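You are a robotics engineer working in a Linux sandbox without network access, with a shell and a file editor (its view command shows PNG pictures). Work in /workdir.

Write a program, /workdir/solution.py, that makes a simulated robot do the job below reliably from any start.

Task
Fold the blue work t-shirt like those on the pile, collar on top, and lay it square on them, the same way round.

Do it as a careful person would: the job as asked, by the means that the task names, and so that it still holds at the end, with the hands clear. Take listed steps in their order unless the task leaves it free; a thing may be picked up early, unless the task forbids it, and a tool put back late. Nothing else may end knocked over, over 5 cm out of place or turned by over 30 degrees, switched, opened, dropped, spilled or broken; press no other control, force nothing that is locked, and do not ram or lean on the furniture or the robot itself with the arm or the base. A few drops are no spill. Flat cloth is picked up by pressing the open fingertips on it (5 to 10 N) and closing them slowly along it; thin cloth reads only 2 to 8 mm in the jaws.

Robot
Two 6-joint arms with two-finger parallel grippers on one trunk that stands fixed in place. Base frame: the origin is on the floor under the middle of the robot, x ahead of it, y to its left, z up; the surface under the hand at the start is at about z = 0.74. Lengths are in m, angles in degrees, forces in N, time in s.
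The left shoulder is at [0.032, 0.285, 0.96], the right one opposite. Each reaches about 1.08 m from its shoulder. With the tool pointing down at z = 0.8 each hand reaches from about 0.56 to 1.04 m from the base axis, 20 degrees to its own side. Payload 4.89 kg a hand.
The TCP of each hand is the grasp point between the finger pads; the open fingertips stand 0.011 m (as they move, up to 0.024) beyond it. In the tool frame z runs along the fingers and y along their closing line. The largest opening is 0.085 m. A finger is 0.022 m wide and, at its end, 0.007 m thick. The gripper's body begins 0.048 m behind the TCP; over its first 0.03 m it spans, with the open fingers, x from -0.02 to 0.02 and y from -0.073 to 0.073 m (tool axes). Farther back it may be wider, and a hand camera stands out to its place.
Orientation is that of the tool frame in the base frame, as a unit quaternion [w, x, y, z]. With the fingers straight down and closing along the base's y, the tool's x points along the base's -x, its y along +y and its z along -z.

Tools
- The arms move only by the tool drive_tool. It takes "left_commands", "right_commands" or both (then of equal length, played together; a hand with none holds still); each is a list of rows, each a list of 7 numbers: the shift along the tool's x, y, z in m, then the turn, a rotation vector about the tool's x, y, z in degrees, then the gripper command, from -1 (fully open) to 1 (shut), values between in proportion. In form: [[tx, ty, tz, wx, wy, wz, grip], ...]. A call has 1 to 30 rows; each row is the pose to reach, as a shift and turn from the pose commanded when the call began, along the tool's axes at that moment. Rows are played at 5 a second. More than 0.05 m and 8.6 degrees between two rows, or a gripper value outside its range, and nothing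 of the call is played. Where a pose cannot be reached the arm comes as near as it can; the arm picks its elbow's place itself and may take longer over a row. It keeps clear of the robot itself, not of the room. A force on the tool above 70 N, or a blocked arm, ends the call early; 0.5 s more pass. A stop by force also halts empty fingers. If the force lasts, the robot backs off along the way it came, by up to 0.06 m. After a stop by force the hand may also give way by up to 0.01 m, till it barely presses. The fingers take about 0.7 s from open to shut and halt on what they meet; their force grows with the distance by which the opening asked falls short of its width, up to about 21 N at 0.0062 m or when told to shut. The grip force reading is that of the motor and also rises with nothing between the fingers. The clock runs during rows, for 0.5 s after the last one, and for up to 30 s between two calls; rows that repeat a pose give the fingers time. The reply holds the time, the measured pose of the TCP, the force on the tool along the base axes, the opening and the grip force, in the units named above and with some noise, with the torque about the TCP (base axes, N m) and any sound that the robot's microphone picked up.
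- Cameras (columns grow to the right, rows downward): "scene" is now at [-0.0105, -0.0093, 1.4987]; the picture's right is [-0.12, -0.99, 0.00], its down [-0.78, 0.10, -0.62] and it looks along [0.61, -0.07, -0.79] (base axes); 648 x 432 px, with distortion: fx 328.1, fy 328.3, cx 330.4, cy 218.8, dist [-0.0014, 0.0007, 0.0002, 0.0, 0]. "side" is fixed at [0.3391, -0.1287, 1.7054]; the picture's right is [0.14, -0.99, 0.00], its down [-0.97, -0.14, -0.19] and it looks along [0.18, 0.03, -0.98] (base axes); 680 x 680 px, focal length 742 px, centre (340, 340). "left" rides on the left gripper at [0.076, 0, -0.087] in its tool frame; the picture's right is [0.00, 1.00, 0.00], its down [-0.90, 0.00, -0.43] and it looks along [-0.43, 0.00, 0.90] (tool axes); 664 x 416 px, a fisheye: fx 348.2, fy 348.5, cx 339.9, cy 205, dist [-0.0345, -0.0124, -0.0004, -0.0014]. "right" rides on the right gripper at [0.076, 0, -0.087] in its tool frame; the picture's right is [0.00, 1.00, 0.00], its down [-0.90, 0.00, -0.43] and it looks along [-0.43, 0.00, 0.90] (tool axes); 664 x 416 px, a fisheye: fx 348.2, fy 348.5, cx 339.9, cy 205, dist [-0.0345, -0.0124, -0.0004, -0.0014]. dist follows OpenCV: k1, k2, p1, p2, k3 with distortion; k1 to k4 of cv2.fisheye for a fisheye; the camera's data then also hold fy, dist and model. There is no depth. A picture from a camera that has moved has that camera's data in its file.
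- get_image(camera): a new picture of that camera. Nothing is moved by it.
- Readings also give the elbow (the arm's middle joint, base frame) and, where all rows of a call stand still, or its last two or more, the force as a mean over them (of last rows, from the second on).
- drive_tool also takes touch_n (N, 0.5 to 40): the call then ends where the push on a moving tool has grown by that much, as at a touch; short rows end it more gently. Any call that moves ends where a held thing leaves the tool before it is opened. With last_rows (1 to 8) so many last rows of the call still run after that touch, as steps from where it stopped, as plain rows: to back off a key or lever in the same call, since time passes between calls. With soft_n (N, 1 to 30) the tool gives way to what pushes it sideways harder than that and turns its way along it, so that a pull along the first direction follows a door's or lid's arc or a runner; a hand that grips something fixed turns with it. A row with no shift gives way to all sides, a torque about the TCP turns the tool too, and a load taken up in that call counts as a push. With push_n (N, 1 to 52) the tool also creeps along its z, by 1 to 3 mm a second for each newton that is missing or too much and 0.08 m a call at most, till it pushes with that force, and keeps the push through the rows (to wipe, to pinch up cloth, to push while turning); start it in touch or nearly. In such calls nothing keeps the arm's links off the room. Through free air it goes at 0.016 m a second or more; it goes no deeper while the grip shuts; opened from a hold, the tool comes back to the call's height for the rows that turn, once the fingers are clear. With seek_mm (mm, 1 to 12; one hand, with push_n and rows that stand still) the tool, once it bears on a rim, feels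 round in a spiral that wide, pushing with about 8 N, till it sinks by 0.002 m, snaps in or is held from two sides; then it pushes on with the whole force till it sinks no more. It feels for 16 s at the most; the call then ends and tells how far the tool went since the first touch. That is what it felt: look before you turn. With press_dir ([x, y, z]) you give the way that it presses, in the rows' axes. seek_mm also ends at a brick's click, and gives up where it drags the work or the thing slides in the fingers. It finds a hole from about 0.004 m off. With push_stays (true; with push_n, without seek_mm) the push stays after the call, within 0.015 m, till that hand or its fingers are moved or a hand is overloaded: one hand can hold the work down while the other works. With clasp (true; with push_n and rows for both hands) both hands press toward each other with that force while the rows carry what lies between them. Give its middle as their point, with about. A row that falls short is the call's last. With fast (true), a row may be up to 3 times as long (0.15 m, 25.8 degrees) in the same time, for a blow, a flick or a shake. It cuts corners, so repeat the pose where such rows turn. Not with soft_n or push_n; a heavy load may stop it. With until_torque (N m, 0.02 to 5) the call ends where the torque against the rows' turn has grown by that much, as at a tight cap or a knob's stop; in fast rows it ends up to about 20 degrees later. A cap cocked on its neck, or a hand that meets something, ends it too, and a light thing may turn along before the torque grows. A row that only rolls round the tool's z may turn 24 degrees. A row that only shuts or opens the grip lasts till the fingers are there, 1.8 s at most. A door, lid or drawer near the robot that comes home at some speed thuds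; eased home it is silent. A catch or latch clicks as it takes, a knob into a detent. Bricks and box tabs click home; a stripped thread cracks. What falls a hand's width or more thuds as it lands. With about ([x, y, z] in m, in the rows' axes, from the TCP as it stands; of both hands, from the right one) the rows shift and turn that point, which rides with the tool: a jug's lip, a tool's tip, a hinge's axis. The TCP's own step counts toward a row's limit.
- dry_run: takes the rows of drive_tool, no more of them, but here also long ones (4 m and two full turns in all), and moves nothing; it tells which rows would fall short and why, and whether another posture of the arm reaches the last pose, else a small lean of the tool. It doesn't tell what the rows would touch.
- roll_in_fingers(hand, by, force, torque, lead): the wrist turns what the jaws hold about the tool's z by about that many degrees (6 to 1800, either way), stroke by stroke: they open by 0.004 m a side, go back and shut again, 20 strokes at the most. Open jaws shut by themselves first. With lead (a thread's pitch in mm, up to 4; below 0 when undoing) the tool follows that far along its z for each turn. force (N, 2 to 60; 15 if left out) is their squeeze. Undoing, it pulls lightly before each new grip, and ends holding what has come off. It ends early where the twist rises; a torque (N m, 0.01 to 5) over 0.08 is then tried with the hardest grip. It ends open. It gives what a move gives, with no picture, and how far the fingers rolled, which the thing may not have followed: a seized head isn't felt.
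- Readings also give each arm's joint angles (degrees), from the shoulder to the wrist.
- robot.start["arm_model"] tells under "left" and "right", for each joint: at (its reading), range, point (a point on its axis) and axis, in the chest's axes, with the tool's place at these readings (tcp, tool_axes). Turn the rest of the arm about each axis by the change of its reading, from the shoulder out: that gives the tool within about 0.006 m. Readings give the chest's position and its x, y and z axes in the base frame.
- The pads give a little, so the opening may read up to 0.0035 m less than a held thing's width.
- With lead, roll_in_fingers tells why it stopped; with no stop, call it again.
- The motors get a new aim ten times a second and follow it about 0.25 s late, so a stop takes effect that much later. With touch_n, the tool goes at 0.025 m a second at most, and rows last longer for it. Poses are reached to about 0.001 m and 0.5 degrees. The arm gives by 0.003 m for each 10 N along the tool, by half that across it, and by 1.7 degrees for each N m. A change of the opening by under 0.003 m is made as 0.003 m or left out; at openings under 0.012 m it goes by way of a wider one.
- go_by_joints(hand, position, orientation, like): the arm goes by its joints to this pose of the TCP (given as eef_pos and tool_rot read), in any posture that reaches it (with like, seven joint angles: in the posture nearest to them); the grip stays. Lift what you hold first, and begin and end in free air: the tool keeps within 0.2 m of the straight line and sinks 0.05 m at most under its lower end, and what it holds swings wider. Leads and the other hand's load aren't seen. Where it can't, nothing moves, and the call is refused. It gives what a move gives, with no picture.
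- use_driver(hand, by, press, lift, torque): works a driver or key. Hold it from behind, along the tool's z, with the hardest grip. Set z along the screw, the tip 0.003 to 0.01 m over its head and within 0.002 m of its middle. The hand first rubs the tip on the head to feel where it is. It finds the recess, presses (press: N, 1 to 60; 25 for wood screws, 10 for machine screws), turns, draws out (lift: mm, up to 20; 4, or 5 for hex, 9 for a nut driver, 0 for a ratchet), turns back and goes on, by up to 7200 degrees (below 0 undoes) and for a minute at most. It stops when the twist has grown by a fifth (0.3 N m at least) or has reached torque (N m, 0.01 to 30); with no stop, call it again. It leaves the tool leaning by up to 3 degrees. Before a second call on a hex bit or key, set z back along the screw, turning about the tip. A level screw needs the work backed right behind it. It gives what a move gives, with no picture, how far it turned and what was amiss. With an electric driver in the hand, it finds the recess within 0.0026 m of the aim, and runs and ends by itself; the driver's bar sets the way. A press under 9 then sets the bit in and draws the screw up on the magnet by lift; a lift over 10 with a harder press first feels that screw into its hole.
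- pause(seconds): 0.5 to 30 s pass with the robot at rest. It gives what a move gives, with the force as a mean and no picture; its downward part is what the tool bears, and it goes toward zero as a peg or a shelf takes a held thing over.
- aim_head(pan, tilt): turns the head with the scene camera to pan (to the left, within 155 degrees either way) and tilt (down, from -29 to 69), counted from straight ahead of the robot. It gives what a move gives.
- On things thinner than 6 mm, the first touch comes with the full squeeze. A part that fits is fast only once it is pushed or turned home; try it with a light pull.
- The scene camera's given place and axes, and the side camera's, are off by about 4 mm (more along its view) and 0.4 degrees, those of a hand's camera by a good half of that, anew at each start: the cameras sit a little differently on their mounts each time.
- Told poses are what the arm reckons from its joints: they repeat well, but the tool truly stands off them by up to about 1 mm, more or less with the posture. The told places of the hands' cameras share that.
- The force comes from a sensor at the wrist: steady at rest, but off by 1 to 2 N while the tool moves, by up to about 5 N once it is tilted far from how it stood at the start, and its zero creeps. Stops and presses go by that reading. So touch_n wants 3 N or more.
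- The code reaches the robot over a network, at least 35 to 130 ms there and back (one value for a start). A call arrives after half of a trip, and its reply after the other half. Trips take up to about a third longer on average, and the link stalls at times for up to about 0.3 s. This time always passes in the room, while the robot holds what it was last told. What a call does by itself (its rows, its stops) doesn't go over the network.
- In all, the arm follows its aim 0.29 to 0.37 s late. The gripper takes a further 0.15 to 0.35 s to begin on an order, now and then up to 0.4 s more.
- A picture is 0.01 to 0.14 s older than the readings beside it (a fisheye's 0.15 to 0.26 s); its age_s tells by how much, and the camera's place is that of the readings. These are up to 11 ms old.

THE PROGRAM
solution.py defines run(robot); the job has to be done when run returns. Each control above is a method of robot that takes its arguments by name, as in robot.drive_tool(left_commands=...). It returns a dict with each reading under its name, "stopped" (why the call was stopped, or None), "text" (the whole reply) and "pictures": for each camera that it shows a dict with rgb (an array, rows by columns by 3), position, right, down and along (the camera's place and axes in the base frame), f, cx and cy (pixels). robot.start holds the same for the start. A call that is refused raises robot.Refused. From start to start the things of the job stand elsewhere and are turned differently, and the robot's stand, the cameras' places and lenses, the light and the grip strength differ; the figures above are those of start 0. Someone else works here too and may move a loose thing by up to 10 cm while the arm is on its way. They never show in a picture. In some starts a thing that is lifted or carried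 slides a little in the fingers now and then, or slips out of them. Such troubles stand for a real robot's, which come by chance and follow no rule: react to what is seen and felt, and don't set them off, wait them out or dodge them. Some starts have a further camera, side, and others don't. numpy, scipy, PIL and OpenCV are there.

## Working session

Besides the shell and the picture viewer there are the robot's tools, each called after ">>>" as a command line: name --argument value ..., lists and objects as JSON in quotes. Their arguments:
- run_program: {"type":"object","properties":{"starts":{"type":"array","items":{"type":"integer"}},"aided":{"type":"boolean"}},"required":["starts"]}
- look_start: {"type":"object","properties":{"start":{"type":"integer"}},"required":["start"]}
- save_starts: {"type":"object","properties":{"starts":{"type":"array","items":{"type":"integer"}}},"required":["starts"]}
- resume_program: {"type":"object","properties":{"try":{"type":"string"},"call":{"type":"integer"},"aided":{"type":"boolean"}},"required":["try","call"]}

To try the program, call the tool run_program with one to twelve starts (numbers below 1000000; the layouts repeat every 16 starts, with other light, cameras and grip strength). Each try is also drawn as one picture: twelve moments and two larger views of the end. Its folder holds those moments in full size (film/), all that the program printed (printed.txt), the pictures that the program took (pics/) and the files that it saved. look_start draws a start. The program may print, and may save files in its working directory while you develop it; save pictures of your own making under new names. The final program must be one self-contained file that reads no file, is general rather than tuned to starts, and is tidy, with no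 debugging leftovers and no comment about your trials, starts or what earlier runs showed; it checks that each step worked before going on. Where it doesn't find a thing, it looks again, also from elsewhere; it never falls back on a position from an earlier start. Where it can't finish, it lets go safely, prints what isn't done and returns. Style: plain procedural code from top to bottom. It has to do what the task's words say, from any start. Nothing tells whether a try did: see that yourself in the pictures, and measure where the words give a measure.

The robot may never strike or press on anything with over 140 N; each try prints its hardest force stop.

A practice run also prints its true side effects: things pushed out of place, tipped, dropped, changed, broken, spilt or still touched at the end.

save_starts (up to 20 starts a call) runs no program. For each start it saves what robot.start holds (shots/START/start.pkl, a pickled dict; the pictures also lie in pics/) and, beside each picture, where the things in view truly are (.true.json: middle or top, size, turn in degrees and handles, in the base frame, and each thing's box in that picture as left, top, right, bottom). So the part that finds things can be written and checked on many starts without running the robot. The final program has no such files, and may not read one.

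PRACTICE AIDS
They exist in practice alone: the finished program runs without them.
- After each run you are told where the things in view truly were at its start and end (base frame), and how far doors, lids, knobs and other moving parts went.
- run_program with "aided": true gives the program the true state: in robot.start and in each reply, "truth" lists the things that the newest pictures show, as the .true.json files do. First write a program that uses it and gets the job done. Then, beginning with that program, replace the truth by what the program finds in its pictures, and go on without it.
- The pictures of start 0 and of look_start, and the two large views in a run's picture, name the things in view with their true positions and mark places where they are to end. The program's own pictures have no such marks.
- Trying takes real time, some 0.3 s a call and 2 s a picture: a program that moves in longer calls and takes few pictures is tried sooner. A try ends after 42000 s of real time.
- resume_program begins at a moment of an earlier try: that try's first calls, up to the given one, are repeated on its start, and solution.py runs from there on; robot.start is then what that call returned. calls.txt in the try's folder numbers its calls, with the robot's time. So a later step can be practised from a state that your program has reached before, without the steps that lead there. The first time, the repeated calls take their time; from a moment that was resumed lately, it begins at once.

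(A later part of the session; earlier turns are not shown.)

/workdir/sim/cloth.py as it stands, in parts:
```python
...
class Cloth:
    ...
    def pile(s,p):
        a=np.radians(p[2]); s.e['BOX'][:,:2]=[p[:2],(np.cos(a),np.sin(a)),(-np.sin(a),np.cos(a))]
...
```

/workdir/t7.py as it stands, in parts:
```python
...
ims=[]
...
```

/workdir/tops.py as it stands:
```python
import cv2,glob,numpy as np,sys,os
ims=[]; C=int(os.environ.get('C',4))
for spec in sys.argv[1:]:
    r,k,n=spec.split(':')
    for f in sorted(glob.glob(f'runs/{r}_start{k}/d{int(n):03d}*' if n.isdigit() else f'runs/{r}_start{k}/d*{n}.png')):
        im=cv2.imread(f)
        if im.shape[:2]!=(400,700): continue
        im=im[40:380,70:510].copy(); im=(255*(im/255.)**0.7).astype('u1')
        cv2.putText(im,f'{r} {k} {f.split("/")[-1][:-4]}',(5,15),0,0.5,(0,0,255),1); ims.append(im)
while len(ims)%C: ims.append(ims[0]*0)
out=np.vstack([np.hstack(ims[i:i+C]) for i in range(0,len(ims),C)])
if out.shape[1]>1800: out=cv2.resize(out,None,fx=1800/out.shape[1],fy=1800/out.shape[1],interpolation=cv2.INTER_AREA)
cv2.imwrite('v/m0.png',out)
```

>>> run_program --starts '[32,33,35,36,38,39,40,42,43,44,46,47]' --aided true

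```text
start 32: the program ran to its end; ended at 368 s after 212 calls; force stops 0; side effects: none; picture: runs/026_start32/film.png
truly, at the start (base frame, m): blue work t-shirt middle [0.54, -0.075, 0.781], its own corners (two of the hem, then the upper outer ends) [[0.399, -0.052, 0.742], [0.538, -0.057, 0.741], [0.467, -0.164, 0.743], [0.46, -0.007, 0.741]], the middle of its top edge [0.68, -0.062, 0.749], 13% lying open; folded blue work t-shirt middle [0.542, -0.512, 0.769], turned -89.0 degrees; folded blue work t-shirt middle [0.559, -0.508, 0.749], turned -92.0 degrees
truly, at the end (base frame, m): blue work t-shirt middle [0.674, 0.006, 0.782], its own corners (two of the hem, then the upper outer ends) [[0.55, -0.04, 0.742], [0.6, 0.022, 0.825], [0.577, -0.021, 0.779], [0.736, 0.005, 0.756]], the middle of its top edge [0.685, -0.024, 0.743], 13% lying open; folded blue work t-shirt middle [0.542, -0.512, 0.769], turned -89.0 degrees; folded blue work t-shirt middle [0.559, -0.508, 0.749], turned -92.0 degrees
Trouble: the shirt could not be opened up
Not done: the shirt does not lie neatly folded on the pile.

start 33: the program ran to its end; ended at 243 s after 156 calls; force stops 0; side effects: none; picture: runs/026_start33/film.png
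truly, at the start (base frame, m): blue work t-shirt middle [0.53, 0.131, 0.781], its own corners (two of the hem, then the upper outer ends) [[0.387, 0.139, 0.742], [0.525, 0.149, 0.741], [0.466, 0.035, 0.743], [0.443, 0.19, 0.741]], the middle of its top edge [0.667, 0.158, 0.749], 13% lying open; folded blue work t-shirt middle [0.465, -0.241, 0.769], turned -71.0 degrees; folded blue work t-shirt middle [0.476, -0.235, 0.749], turned -74.0 degrees
truly, at the end (base frame, m): blue work t-shirt middle [0.453, -0.247, 0.793], its own corners (two of the hem, then the upper outer ends) [[0.58, -0.133, 0.781], [0.625, -0.27, 0.785], [0.448, -0.215, 0.784], [0.471, -0.278, 0.789]], the middle of its top edge [0.606, -0.197, 0.781], 27% lying open; folded blue work t-shirt middle [0.465, -0.241, 0.769], turned -71.0 degrees; folded blue work t-shirt middle [0.476, -0.235, 0.749], turned -74.0 degrees
The shirt lies folded on the pile.

start 35: the program ran to its end; ended at 373 s after 207 calls; force stops 0; side effects: none; picture: runs/026_start35/film.png
truly, at the start (base frame, m): blue work t-shirt middle [0.806, 0.199, 0.781], its own corners (two of the hem, then the upper outer ends) [[0.672, 0.247, 0.742], [0.807, 0.218, 0.741], [0.718, 0.125, 0.743], [0.74, 0.28, 0.741]], the middle of its top edge [0.946, 0.186, 0.749], 13% lying open
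truly, at the end (base frame, m): blue work t-shirt middle [0.821, 0.104, 0.788], its own corners (two of the hem, then the upper outer ends) [[0.756, 0.056, 0.759], [0.767, 0.153, 0.749], [0.739, 0.184, 0.742], [0.768, 0.12, 0.834]], the middle of its top edge [0.756, 0.155, 0.782], 14% lying open; folded blue work t-shirt middle [0.77, -0.387, 0.769], turned -92.0 degrees
Trouble: the shirt could not be opened up
Not done: the shirt does not lie neatly folded on the pile.

start 36: the program ran to its end; ended at 268 s after 162 calls; force stops 0; side effects: none; picture: runs/026_start36/film.png
truly, at the start (base frame, m): blue work t-shirt middle [0.699, 0.151, 0.781], its own corners (two of the hem, then the upper outer ends) [[0.567, 0.204, 0.742], [0.701, 0.17, 0.741], [0.608, 0.08, 0.743], [0.635, 0.235, 0.741]], the middle of its top edge [0.839, 0.133, 0.749], 13% lying open; folded blue work t-shirt middle [0.82, -0.407, 0.769], turned -74.0 degrees; folded blue work t-shirt middle [0.832, -0.398, 0.749], turned -76.0 degrees
truly, at the end (base frame, m): blue work t-shirt middle [0.81, -0.416, 0.793], its own corners (two of the hem, then the upper outer ends) [[0.897, -0.271, 0.787], [0.961, -0.424, 0.791], [0.852, -0.345, 0.789], [0.85, -0.445, 0.792]], the middle of its top edge [0.968, -0.353, 0.781], 28% lying open
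The shirt lies folded on the pile.

start 38: the program ran to its end; ended at 240 s after 151 calls; force stops 0; side effects: none; picture: runs/026_start38/film.png
truly, at the start (base frame, m): blue work t-shirt middle [0.563, 0.177, 0.781], its own corners (two of the hem, then the upper outer ends) [[0.423, 0.207, 0.742], [0.561, 0.195, 0.741], [0.485, 0.092, 0.743], [0.486, 0.249, 0.741]], the middle of its top edge [0.703, 0.182, 0.749], 13% lying open; folded blue work t-shirt middle [0.538, -0.295, 0.769], turned -103.0 degrees; folded blue work t-shirt middle [0.553, -0.291, 0.749], turned -105.0 degrees
truly, at the end (base frame, m): blue work t-shirt middle [0.526, -0.296, 0.793], its own corners (two of the hem, then the upper outer ends) [[0.684, -0.314, 0.786], [0.636, -0.398, 0.793], [0.567, -0.262, 0.792], [0.546, -0.36, 0.797]], the middle of its top edge [0.696, -0.335, 0.781], 26% lying open; folded blue work t-shirt middle [0.538, -0.295, 0.769], turned -103.0 degrees; folded blue work t-shirt middle [0.553, -0.291, 0.749], turned -105.0 degrees
The shirt lies folded on the pile.

start 39: the program ran to its end; ended at 376 s after 216 calls; force stops 0; side effects: none; picture: runs/026_start39/film.png
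truly, at the start (base frame, m): blue work t-shirt middle [0.563, -0.425, 0.781], its own corners (two of the hem, then the upper outer ends) [[0.421, -0.411, 0.742], [0.559, -0.407, 0.741], [0.495, -0.518, 0.743], [0.478, -0.362, 0.741]], the middle of its top edge [0.701, -0.404, 0.749], 13% lying open; folded blue work t-shirt middle [0.562, -0.878, 0.769], turned -107.0 degrees; folded blue work t-shirt middle [0.576, -0.87, 0.749], turned -110.0 degrees
truly, at the end (base frame, m): blue work t-shirt middle [0.712, -0.033, 0.788], its own corners (two of the hem, then the upper outer ends) [[0.677, -0.056, 0.756], [0.66, -0.107, 0.751], [0.683, -0.016, 0.743], [0.637, -0.009, 0.83]], the middle of its top edge [0.669, 0.028, 0.776], 12% lying open
Trouble: the shirt could not be opened up
Not done: the shirt does not lie neatly folded on the pile.

start 40: the program ran to its end; ended at 241 s after 151 calls; force stops 1, the hardest at 82 N; side effects: none; picture: runs/026_start40/film.png
truly, at the start (base frame, m): blue work t-shirt middle [0.531, 0.072, 0.781], its own corners (two of the hem, then the upper outer ends) [[0.391, 0.048, 0.742], [0.523, 0.089, 0.741], [0.491, -0.036, 0.743], [0.433, 0.11, 0.741]], the middle of its top edge [0.66, 0.129, 0.749], 13% lying open
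truly, at the end (base frame, m): blue work t-shirt middle [0.406, -0.468, 0.792], its own corners (two of the hem, then the upper outer ends) [[0.573, -0.389, 0.785], [0.571, -0.481, 0.787], [0.415, -0.431, 0.796], [0.441, -0.519, 0.793]], the middle of its top edge [0.563, -0.429, 0.784], 27% lying open; folded blue work t-shirt middle [0.42, -0.468, 0.769], turned -83.0 degrees; folded blue work t-shirt middle [0.434, -0.455, 0.749], turned -86.0 degrees
Trouble: the collar does not lie over that of the shirt below
Not done: the shirt does not lie neatly folded on the pile.

start 42: the program ran to its end; ended at 432 s after 265 calls; force stops 0; side effects: none; picture: runs/026_start42/film.png
truly, at the start (base frame, m): blue work t-shirt middle [0.629, 0.141, 0.781], its own corners (two of the hem, then the upper outer ends) [[0.488, 0.122, 0.742], [0.622, 0.158, 0.741], [0.585, 0.035, 0.743], [0.533, 0.182, 0.741]], the middle of its top edge [0.759, 0.194, 0.749], 13% lying open; folded blue work t-shirt middle [0.64, -0.262, 0.769], turned -100.0 degrees; folded blue work t-shirt middle [0.655, -0.261, 0.749], turned -103.0 degrees
truly, at the end (base frame, m): blue work t-shirt middle [0.62, -0.261, 0.793], its own corners (two of the hem, then the upper outer ends) [[0.756, -0.212, 0.781], [0.742, -0.368, 0.795], [0.648, -0.226, 0.784], [0.66, -0.314, 0.79]], the middle of its top edge [0.791, -0.294, 0.781], 28% lying open; folded blue work t-shirt middle [0.64, -0.262, 0.769], turned -100.0 degrees; folded blue work t-shirt middle [0.655, -0.261, 0.749], turned -103.0 degrees
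The shirt lies folded on the pile.

start 43: the program ran to its end; ended at 354 s after 208 calls; force stops 0; side effects: none; picture: runs/026_start43/film.png
truly, at the start (base frame, m): blue work t-shirt middle [0.591, 0.018, 0.781], its own corners (two of the hem, then the upper outer ends) [[0.451, -0.006, 0.742], [0.583, 0.035, 0.741], [0.551, -0.09, 0.743], [0.493, 0.056, 0.741]], the middle of its top edge [0.72, 0.076, 0.749], 13% lying open; folded blue work t-shirt middle [0.626, -0.464, 0.769], turned -73.0 degrees; folded blue work t-shirt middle [0.638, -0.456, 0.749], turned -75.0 degrees
truly, at the end (base frame, m): blue work t-shirt middle [0.677, 0.087, 0.777], its own corners (two of the hem, then the upper outer ends) [[0.56, 0.022, 0.742], [0.645, 0.062, 0.851], [0.586, 0.034, 0.748], [0.792, 0.066, 0.749]], the middle of its top edge [0.669, 0.119, 0.741], 16% lying open; folded blue work t-shirt middle [0.626, -0.464, 0.769], turned -73.0 degrees; folded blue work t-shirt middle [0.638, -0.456, 0.749], turned -75.0 degrees
Trouble: the shirt could not be opened up
Not done: the shirt does not lie neatly folded on the pile.

start 44: the program ran to its end; ended at 254 s after 157 calls; force stops 0; side effects: none; picture: runs/026_start44/film.png
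truly, at the start (base frame, m): blue work t-shirt middle [0.705, 0.064, 0.781], its own corners (two of the hem, then the upper outer ends) [[0.566, 0.029, 0.742], [0.695, 0.079, 0.741], [0.672, -0.047, 0.743], [0.604, 0.094, 0.741]], the middle of its top edge [0.829, 0.13, 0.749], 13% lying open
truly, at the end (base frame, m): blue work t-shirt middle [0.734, -0.478, 0.791], its own corners (two of the hem, then the upper outer ends) [[0.874, -0.421, 0.783], [0.896, -0.499, 0.788], [0.751, -0.423, 0.788], [0.795, -0.522, 0.793]], the middle of its top edge [0.894, -0.458, 0.781], 27% lying open; folded blue work t-shirt middle [0.746, -0.476, 0.769], turned -77.0 degrees; folded blue work t-shirt middle [0.758, -0.463, 0.749], turned -78.0 degrees
The shirt lies folded on the pile.

start 46: the program ran to its end; ended at 406 s after 248 calls; force stops 0; side effects: none; picture: runs/026_start46/film.png
truly, at the start (base frame, m): blue work t-shirt middle [0.704, -0.127, 0.781], its own corners (two of the hem, then the upper outer ends) [[0.561, -0.127, 0.742], [0.698, -0.11, 0.741], [0.645, -0.227, 0.743], [0.614, -0.073, 0.741]], the middle of its top edge [0.84, -0.094, 0.749], 13% lying open; folded blue work t-shirt middle [0.727, -0.581, 0.769], turned -73.0 degrees; folded blue work t-shirt middle [0.739, -0.572, 0.749], turned -76.0 degrees
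truly, at the end (base frame, m): blue work t-shirt middle [0.719, -0.583, 0.793], its own corners (two of the hem, then the upper outer ends) [[0.847, -0.524, 0.8], [0.873, -0.586, 0.789], [0.731, -0.523, 0.789], [0.784, -0.622, 0.794]], the middle of its top edge [0.887, -0.543, 0.781], 26% lying open
The shirt lies folded on the pile.

start 47: the program ran to its end; ended at 228 s after 145 calls; force stops 0; side effects: none; picture: runs/026_start47/film.png
truly, at the start (base frame, m): blue work t-shirt middle [0.524, 0.122, 0.781], its own corners (two of the hem, then the upper outer ends) [[0.39, 0.17, 0.742], [0.525, 0.141, 0.741], [0.436, 0.048, 0.743], [0.458, 0.203, 0.741]], the middle of its top edge [0.664, 0.109, 0.749], 13% lying open; folded blue work t-shirt middle [0.574, -0.375, 0.769], turned -77.0 degrees; folded blue work t-shirt middle [0.587, -0.362, 0.749], turned -80.0 degrees
truly, at the end (base frame, m): blue work t-shirt middle [0.548, -0.387, 0.792], its own corners (two of the hem, then the upper outer ends) [[0.692, -0.319, 0.788], [0.714, -0.423, 0.793], [0.548, -0.334, 0.792], [0.602, -0.433, 0.794]], the middle of its top edge [0.705, -0.363, 0.783], 26% lying open; folded blue work t-shirt middle [0.574, -0.375, 0.769], turned -77.0 degrees; folded blue work t-shirt middle [0.587, -0.362, 0.749], turned -80.0 degrees
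The shirt lies folded on the pile.
```

```bash
cd /workdir; f=""; for r in 33 36 38 40 42 44 46 47; do f="$f $(ls runs/026_start$r/*pile.png | tail -1)"; echo == $r $(grep -h "^deep\|^packet\|^stack\|^collar\|^sweep 0.[01][0-9][0-9]\|^torques\|^strip \[" runs/026_start$r/log.txt | cut -c1-150 | tr '\n' ';'); grep -B1 "^last grip" runs/026_start$r/log.txt | cut -c1-160;  grep -B1 "^hem pull" runs/026_start$r/log.txt | cut -c1-160; done; cat > piles.py <<'EOF'
import sys,glob,cv2,numpy as np
run=sys.argv[1]; ims=[]
for r in sys.argv[2:]:
    f=sorted(glob.glob(f'runs/{run}_start{r}/*pile.png'))[-1]
    im=cv2.imread(f)[70:340,205:475]; im=(255*(im/255.)**0.65).astype('u1'); im=cv2.resize(im,(470,470),interpolation=cv2.INTER_CUBIC)
    cv2.putText(im,r,(5,20),0,0.7,(0,0,255),2); ims.append(im)
while len(ims)%4: ims.append(ims[0]*0)
cv2.imwrite('v/m0.png',np.vstack([np.hstack(ims[i:i+4]) for i in range(0,len(ims),4)]))
EOF
python3 piles.py 026 33 36 38 40 42 44 46 47
```

```text
== 33 deep 0.076;strip [0.63, 0.724, -91.794] length 0.675 width 0.295;torques [-0.33, 0.14, -0.07] [-0.24, -0.15, 0.03] [-0.175, -0.066, -0.982] [0.177, -0.073, -0.982];packet -0.144 0.148 hang 0.253 [0.25, 0.256, 0.258, 0.258, 0.26, 0.26, 0.262, 0.262, 0.266];sweep 0.088 left [-0.03 -0.2 -0.98] [-0.03 -0.2 -0.98] right [-0.14 0.14 -0.98] [-0.14 0.14 -0.98];stack [-0.15, -0.188] [0.144, 0.164] print 763 997 [0.016, -0.062] [0.0, -0.076];collar [0.003, 0.176] 0.59945005;
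t=209.6 n=6 real=104 | l [0.743 0.276 0.772] F[1.2, 0.1, 10.8] w=0.0091 | r [0.488 0.285 0.77 ] F[-0.2, 0.3, 4.7] w=0.0088
last grip [0.615, 0.279] 0.247 0.253 0.1
t=190.9 n=5 real=51 | l [0.739 0.082 0.768] F[0.5, -0.8, 13.0] w=0.0046 | r [0.489 0.091 0.766] F[0.7, -0.1, 9.1] w=0.0046
hem pull 0.369 left [-0.17  0.   -0.98] -2 right [ 0.01  0.   -1.  ] -2
== 36 deep 0.086;strip [0.684, 0.6, -90.682] length 0.684 width 0.285;torques [-0.18, 0.02, -0.04] [-0.24, -0.13, 0.0] [-0.174, -0.066, -0.983] [0.002, -0.074, -0.997];packet -0.158 0.142 hang 0.252 [0.282, 0.28, 0.276, 0.272, 0.27, 0.268, 0.262, 0.26, 0.254];sweep 0.098 left [ 0.22 -0.28 -0.94] [ 0.42 -0.36 -0.84] right [-0.09 -0.04 -1. ] [ 0.29 -0.05 -0.95];stack [-0.16, -0.188] [0.138, 0.178] print 786 1021 [-0.004, -0.05] [0.0, -0.076];collar [0.007, 0.192] 0.5050902;
t=221.2 n=6 real=88 | l [0.809 0.233 0.773] F[1.2, -1.2, 9.7] w=0.0115 | r [0.557 0.237 0.772] F[-0.2, -1.2, 11.8] w=0.012
last grip [0.681, 0.233] 0.248 0.252 0.11
t=203.2 n=5 real=63 | l [ 0.804 -0.056  0.768] F[0.0, -2.9, 15.5] w=0.0048 | r [ 0.553 -0.027  0.767] F[0.7, -1.4, 7.2] w=0.0061
hem pull 0.27 left [-0.   -0.01 -1.  ] -1 right [ 0.18 -0.   -0.98] -1
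== 38 deep 0.096;strip [0.603, 0.652, -87.978] length 0.678 width 0.276;torques [0.27, 0.1, 0.03] [-0.16, -0.05, 0.0] [-0.338, -0.063, -0.939] [0.001, -0.068, -0.998];packet -0.134 0.134 hang 0.247 [0.18, 0.222, 0.24, 0.256, 0.26, 0.25, 0.24, 0.23, 0.22];sweep 0.102 left [-0.16 -0.32 -0.94] [ 0. -0.35 -0.94] right [-0.09 0.02 -1. ] [-0.09 0.02 -1. ];stack [-0.14, -0.19] [0.148, 0.17] print 936 1081 [0.006, -0.064] [0.0, -0.078];collar [0.001, 0.173] 0.54437864;
t=205.6 n=6 real=52 | l [0.753 0.24  0.77 ] F[0.2, -0.6, 2.1] w=0.0275 | r [0.524 0.231 0.769] F[-0.8, -2.1, 10.1] w=0.0288
last grip [0.634, 0.233] 0.221 0.247 0.114
t=187.8 n=5 real=47 | l [0.747 0.017 0.768] F[2.1, -1.5, 9.0] w=0.0068 | r [0.517 0.005 0.768] F[-0.5, -1.8, 17.9] w=0.0043
hem pull 0.322 left [-0.34 -0.01 -0.94] 2 right [ 0.01 -0.   -1.  ] 2
== 40 deep 0.076;strip [0.63, 0.472, -91.676] length 0.686 width 0.279;torques [-0.4, 0.18, -0.09] [-0.54, 0.01, -0.04] [-0.338, -0.059, -0.939] [0.007, -0.07, -0.998];packet -0.15 0.136 hang 0.261 [0.254, 0.258, 0.26, 0.258, 0.262, 0.26, 0.262, 0.262, 0.258];sweep 0.081 left [-0.05 -0.35 -0.94] [-0.05 -0.35 -0.94] right [-0.09 -0.01 -1. ] [-0.09 -0.01 -1. ];stack [-0.15, -0.188] [0.15, 0.174] print 819 937 [0.008, -0.07] [-0.002, -0.076];collar [0.021, 0.176] 0.5530763;
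t=204.3 n=6 real=111 | l [0.728 0.253 0.774] F[3.6, -0.9, 14.8] w=0.0115 | r [0.499 0.259 0.77 ] F[0.9, -1.3, 14.0] w=0.0115
last grip [0.61, 0.254] 0.221 0.261 0.093
t=186.5 n=5 real=63 | l [ 0.722 -0.159  0.768] F[-0.8, -1.0, 16.1] w=0.0053 | r [ 0.494 -0.166  0.769] F[0.6, -0.8, 10.0] w=0.0063
hem pull 0.142 left [ 0.01 -0.01 -1.  ] -2 right [ 0.35 -0.02 -0.94] -2
== 42 deep 0.096;strip [0.64, 0.686, -92.565] length 0.682 width 0.291;torques [-0.1, 0.16, -0.03] [-0.28, -0.07, -0.01] [-0.175, -0.069, -0.982] [0.002, -0.074, -0.997];packet -0.136 0.144 hang 0.247 [0.236, 0.24, 0.24, 0.238, 0.242, 0.246, 0.246, 0.25, 0.246];sweep 0.107 left [-0.12 -0.15 -0.98] [ 0.17 -0.38 -0.91] right [-0.09 0.03 -1. ] [-0.12 -0.14 -0.98];stack [-0.148, -0.188] [0.146, 0.16] print 803 980 [0.014, -0.076] [0.0, -0.078];collar [0.012, 0.17] 0.67606896;
t=398.0 n=6 real=44 | l [0.78  0.22  0.774] F[0.9, -2.6, 13.5] w=0.0139 | r [0.533 0.232 0.771] F[0.4, -0.9, 13.4] w=0.0121
last grip [0.655, 0.224] 0.243 0.247 0.119
t=377.8 n=5 real=20 | l [0.739 0.044 0.768] F[0.3, -2.8, 9.2] w=0.006 | r [0.492 0.05  0.767] F[-0.5, -3.1, 15.1] w=0.0056
hem pull 0.356 left [-0.17  0.   -0.99] -3 right [ 0. -0. -1.] -3
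== 44 deep 0.086;strip [0.631, 0.49, -90.91] length 0.688 width 0.279;torques [-0.22, 0.03, -0.08] [-0.32, -0.05, 0.04] [-0.172, -0.068, -0.983] [0.004, -0.078, -0.997];packet -0.134 0.148 hang 0.256 [0.258, 0.26, 0.26, 0.262, 0.262, 0.266, 0.264, 0.264, 0.264];sweep 0.095 left [ 0.16 -0.31 -0.94] [ 0.49 -0.38 -0.79] right [-0.09 -0.03 -1. ] [-0.04 -0.19 -0.98];stack [-0.138, -0.19] [0.16, 0.168] print 912 1018 [0.014, -0.068] [0.0, -0.076];collar [-0.005, 0.178] 0.7351462;
t=207.0 n=6 real=110 | l [0.747 0.246 0.772] F[1.0, -1.4, 10.1] w=0.01 | r [0.51  0.25  0.772] F[-0.9, -1.9, 19.0] w=0.0104
last grip [0.627, 0.246] 0.233 0.256 0.107
t=188.5 n=5 real=58 | l [ 0.738 -0.151  0.768] F[-1.7, -1.0, 13.9] w=0.0044 | r [ 0.501 -0.157  0.769] F[1.6, -0.7, 7.1] w=0.0056
hem pull 0.16 left [-0. -0. -1.] -1 right [ 0.17 -0.01 -0.99] -1
== 46 deep 0.096;strip [0.63, 0.46, -90.714] length 0.679 width 0.281;torques [0.22, -0.11, 0.04] [-0.09, 0.08, -0.03] [-0.335, -0.047, -0.941] [-0.005, -0.064, -0.998];packet -0.134 0.152 hang 0.249 [0.24, 0.25, 0.252, 0.256, 0.26, 0.258, 0.252, 0.246, 0.246];stack [-0.138, -0.19] [0.148, 0.164] print 753 979 [0.004, -0.064] [-0.002, -0.078];collar [-0.003, 0.179] 0.60779995;
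t=356.8 n=6 real=58 | l [0.75  0.231 0.771] F[-1.6, 1.3, 6.8] w=0.0084 | r [0.532 0.234 0.771] F[0.9, -3.9, 19.0] w=0.0108
last grip [0.637, 0.23] 0.209 0.249 0.112
t=339.9 n=5 real=29 | l [ 0.725 -0.189  0.769] F[-1.9, -3.2, 11.3] w=0.0064 | r [ 0.506 -0.188  0.769] F[-0.3, -2.5, 15.6] w=0.0044
hem pull 0.13 left [ 0.18 -0.   -0.98] -1 right [ 0.5  -0.01 -0.86] -1
== 47 deep 0.076;strip [0.633, 0.565, -90.722] length 0.685 width 0.287;torques [-0.17, 0.14, 0.01] [-0.39, 0.02, 0.01] [-0.174, -0.06, -0.983] [0.002, -0.076, -0.997];packet -0.138 0.146 hang 0.258 [0.272, 0.282, 0.29, 0.296, 0.3, 0.294, 0.29, 0.286, 0.284];sweep 0.087 left [-0.04 -0.19 -0.98] [-0.04 -0.19 -0.98] right [-0.09 -0.01 -1. ] [-0.09 -0.01 -1. ];stack [-0.15, -0.188] [0.148, 0.158] print 945 1060 [0.002, -0.09] [0.0, -0.074];collar [-0.004, 0.177] 0.83714527;
t=192.6 n=6 real=119 | l [0.76  0.254 0.771] F[0.7, 0.3, 4.9] w=0.0076 | r [0.515 0.258 0.772] F[0.2, -2.4, 16.0] w=0.008
last grip [0.635, 0.254] 0.241 0.258 0.099
t=174.7 n=5 real=47 | l [ 0.75  -0.076  0.767] F[1.4, -0.2, 8.5] w=0.0048 | r [ 0.504 -0.078  0.768] F[0.5, -4.3, 20.2] w=0.004
hem pull 0.235 left [-0.18 -0.   -0.98] -1 right [ 0.01 -0.01 -1.  ] -1
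```

View /workdir/v/m0.png

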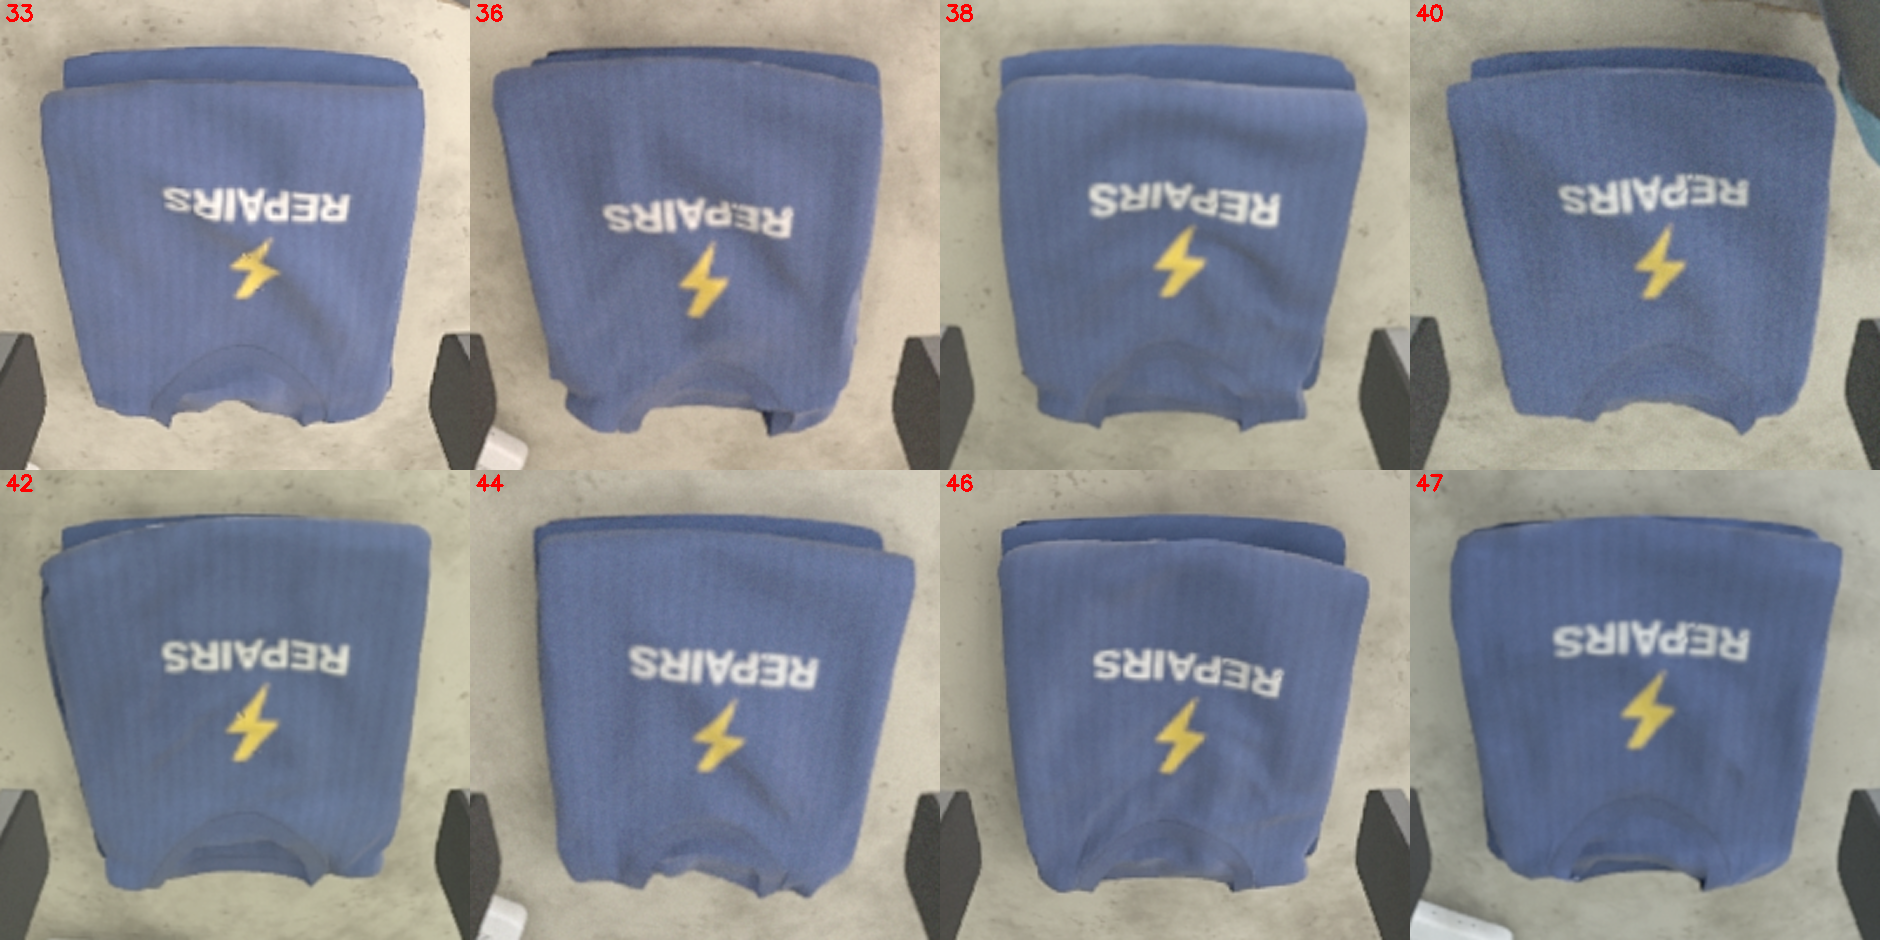

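```bash
cd /workdir && cat > story.py <<'EOF'
import sys,re
run=sys.argv[1]
for r in sys.argv[2:]:
    print('==',r); t=0; out=[]; w=(1,1)
    for l in open(f'runs/{run}_start{r}/log.txt'):
        if l.startswith('t='):
            t=float(l[2:].split()[0]); n=[float(x) for x in re.findall(r'w=([-\d.e]+)',l)]
            for k in (0,1):
                if 0.0012<w[k]<0.02 and n[k]<=0.0012: out.append(f'{t:.0f} LOST-{"lr"[k]}')
                if w[k]>0.02 and n[k]<=0.0012: out.append(f'{t:.0f} MISS-{"lr"[k]}')
            w=n
        elif l.startswith('hanging'): out.append(f'{t:.0f} hang '+'/'.join(l.split()[1::2]))
        elif l.startswith('hem?'): out.append('hem? '+' '.join(l.split()[1:4]))
        elif l.startswith('side'): out.append(f'{t:.0f} SIDE'+l[l.index('faults')+6:].rsplit(' ',1)[0])
        elif l.startswith(('TROUBLE','no shoulder','no grasp')): out.append(f'{t:.0f} '+l.strip()[:60])
        elif l.startswith('   >>') and 'as much as was asked' not in l: out.append(f'{t:.0f} '+l.strip()[:90])
    print(' | '.join(out))
EOF
python3 story.py 026 32 35 39 43 42 46 40 33 36 38 44 47
```

```text
== 32
21 hang 0.684/0.0 | 40 hang 0.256/0.687 | 62 hang 0.664/0.559 | 84 hang 0.412/0.806 | 105 hang 0.496/0.67 | hem? 0.458 0.002 0.011 | 121 >> stopped in row 4 (left hand): the held thing left the tool; the commanded pose is now t | 122 LOST-l | 131 hang 0.736/0.0 | 151 hang 0.436/0.75 | 172 hang 0.492/0.685 | hem? 0.458 0.003 0.01 | 193 hang 0.608/0.487 | 219 hang 0.504/0.636 | 232 SIDE [0.015, -0.695, 0.499, 0.678, 2.0] face False | 244 hang 0.568/0.657 | 254 SIDE [0.855, -1.642, 2.85, 0.567, 2.0] face False | 267 hang 0.864/0.0 | 287 hang 0.436/0.838 | 310 hang 0.684/0.552 | 331 hang 0.492/0.716 | hem? 0.456 0.003 0.015 | 346 TROUBLE the shirt could not be opened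 up
== 35
26 hang 0.64/0.0 | 46 hang 0.48/0.738 | hem? 0.357 0.004 0.033 | 68 hang 0.52/0.711 | hem? 0.436 0.01 0.035 | 89 hang 0.632/0.44 | hem? 0.502 0.009 0.093 | 113 hang 0.484/0.615 | 130 SIDE [0.601, -3.824, 0.754, 1.297, 2.0] face True | 144 hang 0.76/0.0 | 168 hang 0.432/0.791 | 192 hang 0.636/0.586 | 215 hang 0.5/0.708 | hem? 0.469 0.002 0.012 | 237 hang 0.636/0.484 | 261 hang 0.492/0.645 | 275 SIDE [0.0, -1.156, 0.228, 0.685, 2.0] face False | 288 hang 0.532/0.643 | 298 SIDE [0.068, -1.645, 1.191, 0.044, 0.92] face True | 310 hang 0.444/0.633 | 322 SIDE [0.0, -0.434, 0.361, 0.643, 2.0] face False | 333 hang 0.5/0.676 | 338 >> the right forearm leant on something, up to 74 N / hardest press of base, trunk or arm  | 340 >> the right forearm leant on something, up to 13 N / hardest press of base, trunk or arm  | 342 >> the right forearm leant on something, up to 15 N / hardest press of base, trunk or arm  | 345 SIDE [0.0, -3.36, 2.041, -0.118, 1.28] face False | 345 >> hardest press of base, trunk or arm so far: 34 N / stops so far: 1 | 348 >> hardest press of base, trunk or arm so far: 34 N / stops so far: 1 | 350 >> hardest press of base, trunk or arm so far: 34 N / stops so far: 1 | 352 >> hardest press of base, trunk or arm so far: 34 N / stops so far: 1 | 354 TROUBLE the shirt could not be opened up | 354 >> hardest press of base, trunk or arm so far: 34 N / stops so far: 1 | 356 >> hardest press of base, trunk or arm so far: 34 N / stops so far: 1 | 362 >> hardest press of base, trunk or arm so far: 34 N / stops so far: 1 | 364 >> hardest press of base, trunk or arm so far: 34 N / stops so far: 1 | 366 >> hardest press of base, trunk or arm so far: 34 N / stops so far: 1 | 369 >> hardest press of base, trunk or arm so far: 34 N / stops so far: 1
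== 39
23 hang 0.632/0.0 | 42 hang 0.168/0.687 | 62 hang 0.648/0.314 | hem? 0.32 0.005 0.08 | 85 hang 0.364/0.69 | 106 hang 0.604/0.583 | 128 hang 0.52/0.715 | hem? 0.46 0.003 0.019 | 150 hang 0.612/0.465 | 175 hang 0.52/0.641 | 190 SIDE [0.237, -2.188, 0.105, 0.549, 2.0] face True | 202 hang 0.556/0.637 | 214 SIDE [0.132, -1.022, 1.13, -0.082, 0.72] face False | 226 hang 0.396/0.635 | 236 SIDE [0.121, -0.199, 0.84, 0.988, 2.0] face True | 248 hang 0.456/0.654 | 259 SIDE [0.022, -2.122, 1.477, 0.286, 1.04] face False | 271 hang 0.508/0.62 | 281 SIDE [0.035, -1.074, 0.307, 0.149, 0.92] face True | 292 hang 0.584/0.643 | 303 SIDE [0.109, -2.875, 2.829, 0.073, 0.56] face False | 317 hang 0.768/0.0 | 339 hang 0.428/0.787 | 356 TROUBLE the shirt could not be opened up
== 43
20 hang 0.736/0.0 | 38 hang 0.42/0.713 | 61 hang 0.556/0.57 | hem? 0.429 0.005 0.026 | 83 hang 0.644/0.442 | 89 no shoulder [0.435, 0.166] [0.465, 0.086] | 105 hang 0.352/0.734 | 126 hang 0.408/0.688 | 147 hang 0.704/0.402 | hem? 0.446 0.016 0.1 | 168 hang 0.332/0.718 | 189 hang 0.412/0.665 | 209 hang 0.708/0.446 | hem? 0.408 0.015 0.092 | 232 hang 0.48/0.62 | 246 SIDE [1.228, -2.331, 0.977, 0.387, 2.0] face True | 258 hang 0.836/0.0 | 277 hang 0.46/0.834 | hem? 0.452 0.013 0.051 | 297 hang 0.708/0.569 | 318 hang 0.5/0.708 | hem? 0.451 0.003 0.017 | 334 TROUBLE the shirt could not be opened up
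== 42
19 hang 0.776/0.0 | 40 hang 0.32/0.79 | 60 hang 0.648/0.449 | 85 hang 0.524/0.644 | 98 SIDE [1.578, -4.456, 3.635, -0.062, 1.8] face False | 110 hang 0.652/0.0 | 128 hang 0.456/0.666 | 149 hang 0.492/0.7 | hem? 0.429 0.003 0.026 | 169 hang 0.604/0.447 | hem? 0.408 0.009 0.063 | 195 hang 0.5/0.635 | 208 SIDE [0.0, -1.805, 0.133, 0.738, 2.0] face True | 227 hang 0.688/0.0 | 246 hang 0.392/0.698 | 268 hang 0.412/0.679 | 288 hang 0.688/0.473 | hem? 0.325 0.019 0.088 | 310 hang 0.508/0.635 | 323 SIDE [0.0, -0.862, 0.345, 0.61, 2.0] face True | 334 hang 0.444/0.649 | 344 SIDE [0.385, 0.033, 0.781, -0.029, 0.16] face False
== 46
21 hang 0.672/0.0 | 39 hang 0.388/0.676 | 60 hang 0.532/0.538 | hem? 0.324 0.004 0.015 | 80 hang 0.64/0.308 | hem? 0.475 0.084 0.1 | 103 hang 0.508/0.634 | 116 SIDE [1.033, -1.839, 2.389, 1.594, 2.0] face True | 128 hang 0.676/0.0 | 147 hang 0.48/0.697 | hem? 0.34 0.004 0.017 | 168 hang 0.604/0.591 | 190 hang 0.492/0.716 | hem? 0.459 0.003 0.018 | 210 hang 0.604/0.468 | 233 hang 0.492/0.64 | 247 SIDE [0.0, -0.574, 0.516, 0.848, 2.0] face False | 259 hang 0.456/0.65 | 269 SIDE [0.338, 0.211, 0.331, 0.104, 0.6] face True | 280 hang 0.452/0.654 | 291 SIDE [0.078, 0.098, 0.54, 0.084, 0.4] face False | 398 >> stopped in row 3 (right hand): the held thing left the tool; the commanded pose is now 
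== 40
21 hang 0.708/0.0 | 40 hang 0.392/0.702 | 61 hang 0.544/0.564 | hem? 0.326 0.002 0.019 | 83 hang 0.636/0.31 | hem? 0.504 0.018 0.085 | 106 hang 0.492/0.63 | 120 SIDE [0.468, -0.348, 0.243, 0.37, 2.0] face True | 131 hang 0.46/0.654 | 141 SIDE [0.309, 0.208, 0.343, -0.047, 0.32] face False | 146 >> stops so far: 1, the hardest at 82 N / stopped in row 5 (left hand): the force on the t | 148 >> stops so far: 1, the hardest at 82 N | 149 >> stops so far: 1, the hardest at 82 N | 151 >> stops so far: 1, the hardest at 82 N | 157 >> stops so far: 1, the hardest at 82 N | 159 >> stops so far: 1, the hardest at 82 N | 162 >> stops so far: 1, the hardest at 82 N | 164 >> stops so far: 1, the hardest at 82 N | 167 >> stops so far: 1, the hardest at 82 N | 170 >> stops so far: 1, the hardest at 82 N | 172 >> stops so far: 1, the hardest at 82 N | 174 >> stops so far: 1, the hardest at 82 N | 177 >> stops so far: 1, the hardest at 82 N | 180 >> stops so far: 1, the hardest at 82 N | 182 >> stops so far: 1, the hardest at 82 N | 183 >> stops so far: 1, the hardest at 82 N | 186 >> stops so far: 1, the hardest at 82 N | 192 >> stops so far: 1, the hardest at 82 N | 195 >> stops so far: 1, the hardest at 82 N | 196 >> stops so far: 1, the hardest at 82 N | 198 >> stops so far: 1, the hardest at 82 N | 201 >> stops so far: 1, the hardest at 82 N | 204 >> stops so far: 1, the hardest at 82 N | 211 >> stops so far: 1, the hardest at 82 N | 218 >> stops so far: 1, the hardest at 82 N | 224 >> stops so far: 1, the hardest at 82 N | 230 >> stops so far: 1, the hardest at 82 N | 233 >> stops so far: 1, the hardest at 82 N | 236 >> stops so far: 1, the hardest at 82 N | 238 TROUBLE the collar does not lie over that of the shirt below | 238 >> stops so far: 1, the hardest at 82 N
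== 33
17 >> stopped in row 3 (right hand): the held thing left the tool; the commanded pose is now  | 18 LOST-r | 38 hang 0.688/0.0 | 56 hang 0.356/0.687 | 77 hang 0.444/0.686 | 99 hang 0.688/0.481 | hem? 0.317 0.01 0.06 | 123 hang 0.508/0.639 | 136 SIDE [0.02, 0.072, 0.281, 0.189, 2.0] face True | 147 hang 0.46/0.646 | 156 SIDE [0.18, -0.015, 0.747, 0.011, 0.36] face False
== 36
31 hang 0.752/0.0 | 49 hang 0.372/0.715 | 71 hang 0.532/0.536 | hem? 0.383 0.006 0.046 | 95 hang 0.668/0.462 | 120 hang 0.504/0.651 | 134 SIDE [0.829, -0.7, 0.196, 0.079, 1.92] face True | 145 hang 0.472/0.656 | 156 SIDE [0.204, -0.592, 0.353, -0.287, 0.84] face False
== 38
30 hang 0.668/0.0 | 49 hang 0.44/0.693 | 70 hang 0.52/0.6 | hem? 0.449 0.002 0.035 | 92 hang 0.592/0.473 | hem? 0.437 0.01 0.069 | 118 hang 0.492/0.625 | 132 SIDE [0.568, -0.548, 0.302, 0.53, 2.0] face True | 144 hang 0.452/0.652 | 154 SIDE [0.352, -0.09, 0.234, 0.159, 0.8] face False
== 44
22 hang 0.7/0.0 | 41 hang 0.424/0.708 | 62 hang 0.52/0.587 | hem? 0.444 0.003 0.038 | 83 hang 0.604/0.458 | 106 hang 0.504/0.626 | 120 SIDE [0.634, -0.177, 0.3, 0.443, 2.0] face True | 132 hang 0.472/0.66 | 143 SIDE [0.468, 0.426, 0.519, 0.052, 0.2] face False
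== 47
22 hang 0.696/0.0 | 40 hang 0.5/0.726 | hem? 0.331 0.003 0.016 | 61 hang 0.532/0.717 | hem? 0.456 0.002 0.013 | 82 hang 0.616/0.475 | 105 hang 0.516/0.648 | 120 SIDE [0.573, -0.154, 0.257, 0.547, 2.0] face True | 131 hang 0.484/0.661 | 140 SIDE [0.243, 0.262, 0.752, 0.047, 0.36] face False
```

```bash
cd /workdir && ls runs/026_start{32,35,39}/d*.png | xargs -n1 basename | tr '\n' ' '; sed -i 's/for f in sorted(glob.glob(\(.*\))):/for f in sorted(sum([glob.glob(\1) for n in n.split(",")],[])):/' tops.py; C=4 python3 tops.py 026:32:rough,front,flat 026:35:rough,front,flat 026:39:rough,front,flat
```

```text
d001_tip.png d002_tip.png d003_tip.png d004_hem.png d005_tip.png d006_hem.png d007_collar.png d008_rough.png d009_rough.png d010_tip.png d011_tip.png d012_hem.png d013_head_end.png d014_side_end.png d001_tip.png d002_hem.png d003_collar.png d004_rough.png d005_tip.png d006_tip.png d007_hem.png d008_collar.png d009_rough.png d010_rough.png d011_rough.png d012_rough.png d013_head_end.png d014_side_end.png d001_tip.png d002_tip.png d003_tip.png d004_tip.png d005_hem.png d006_collar.png d007_rough.png d008_rough.png d009_rough.png d010_rough.png d011_rough.png d012_rough.png d013_tip.png d014_head_end.png d015_side_end.png 
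```

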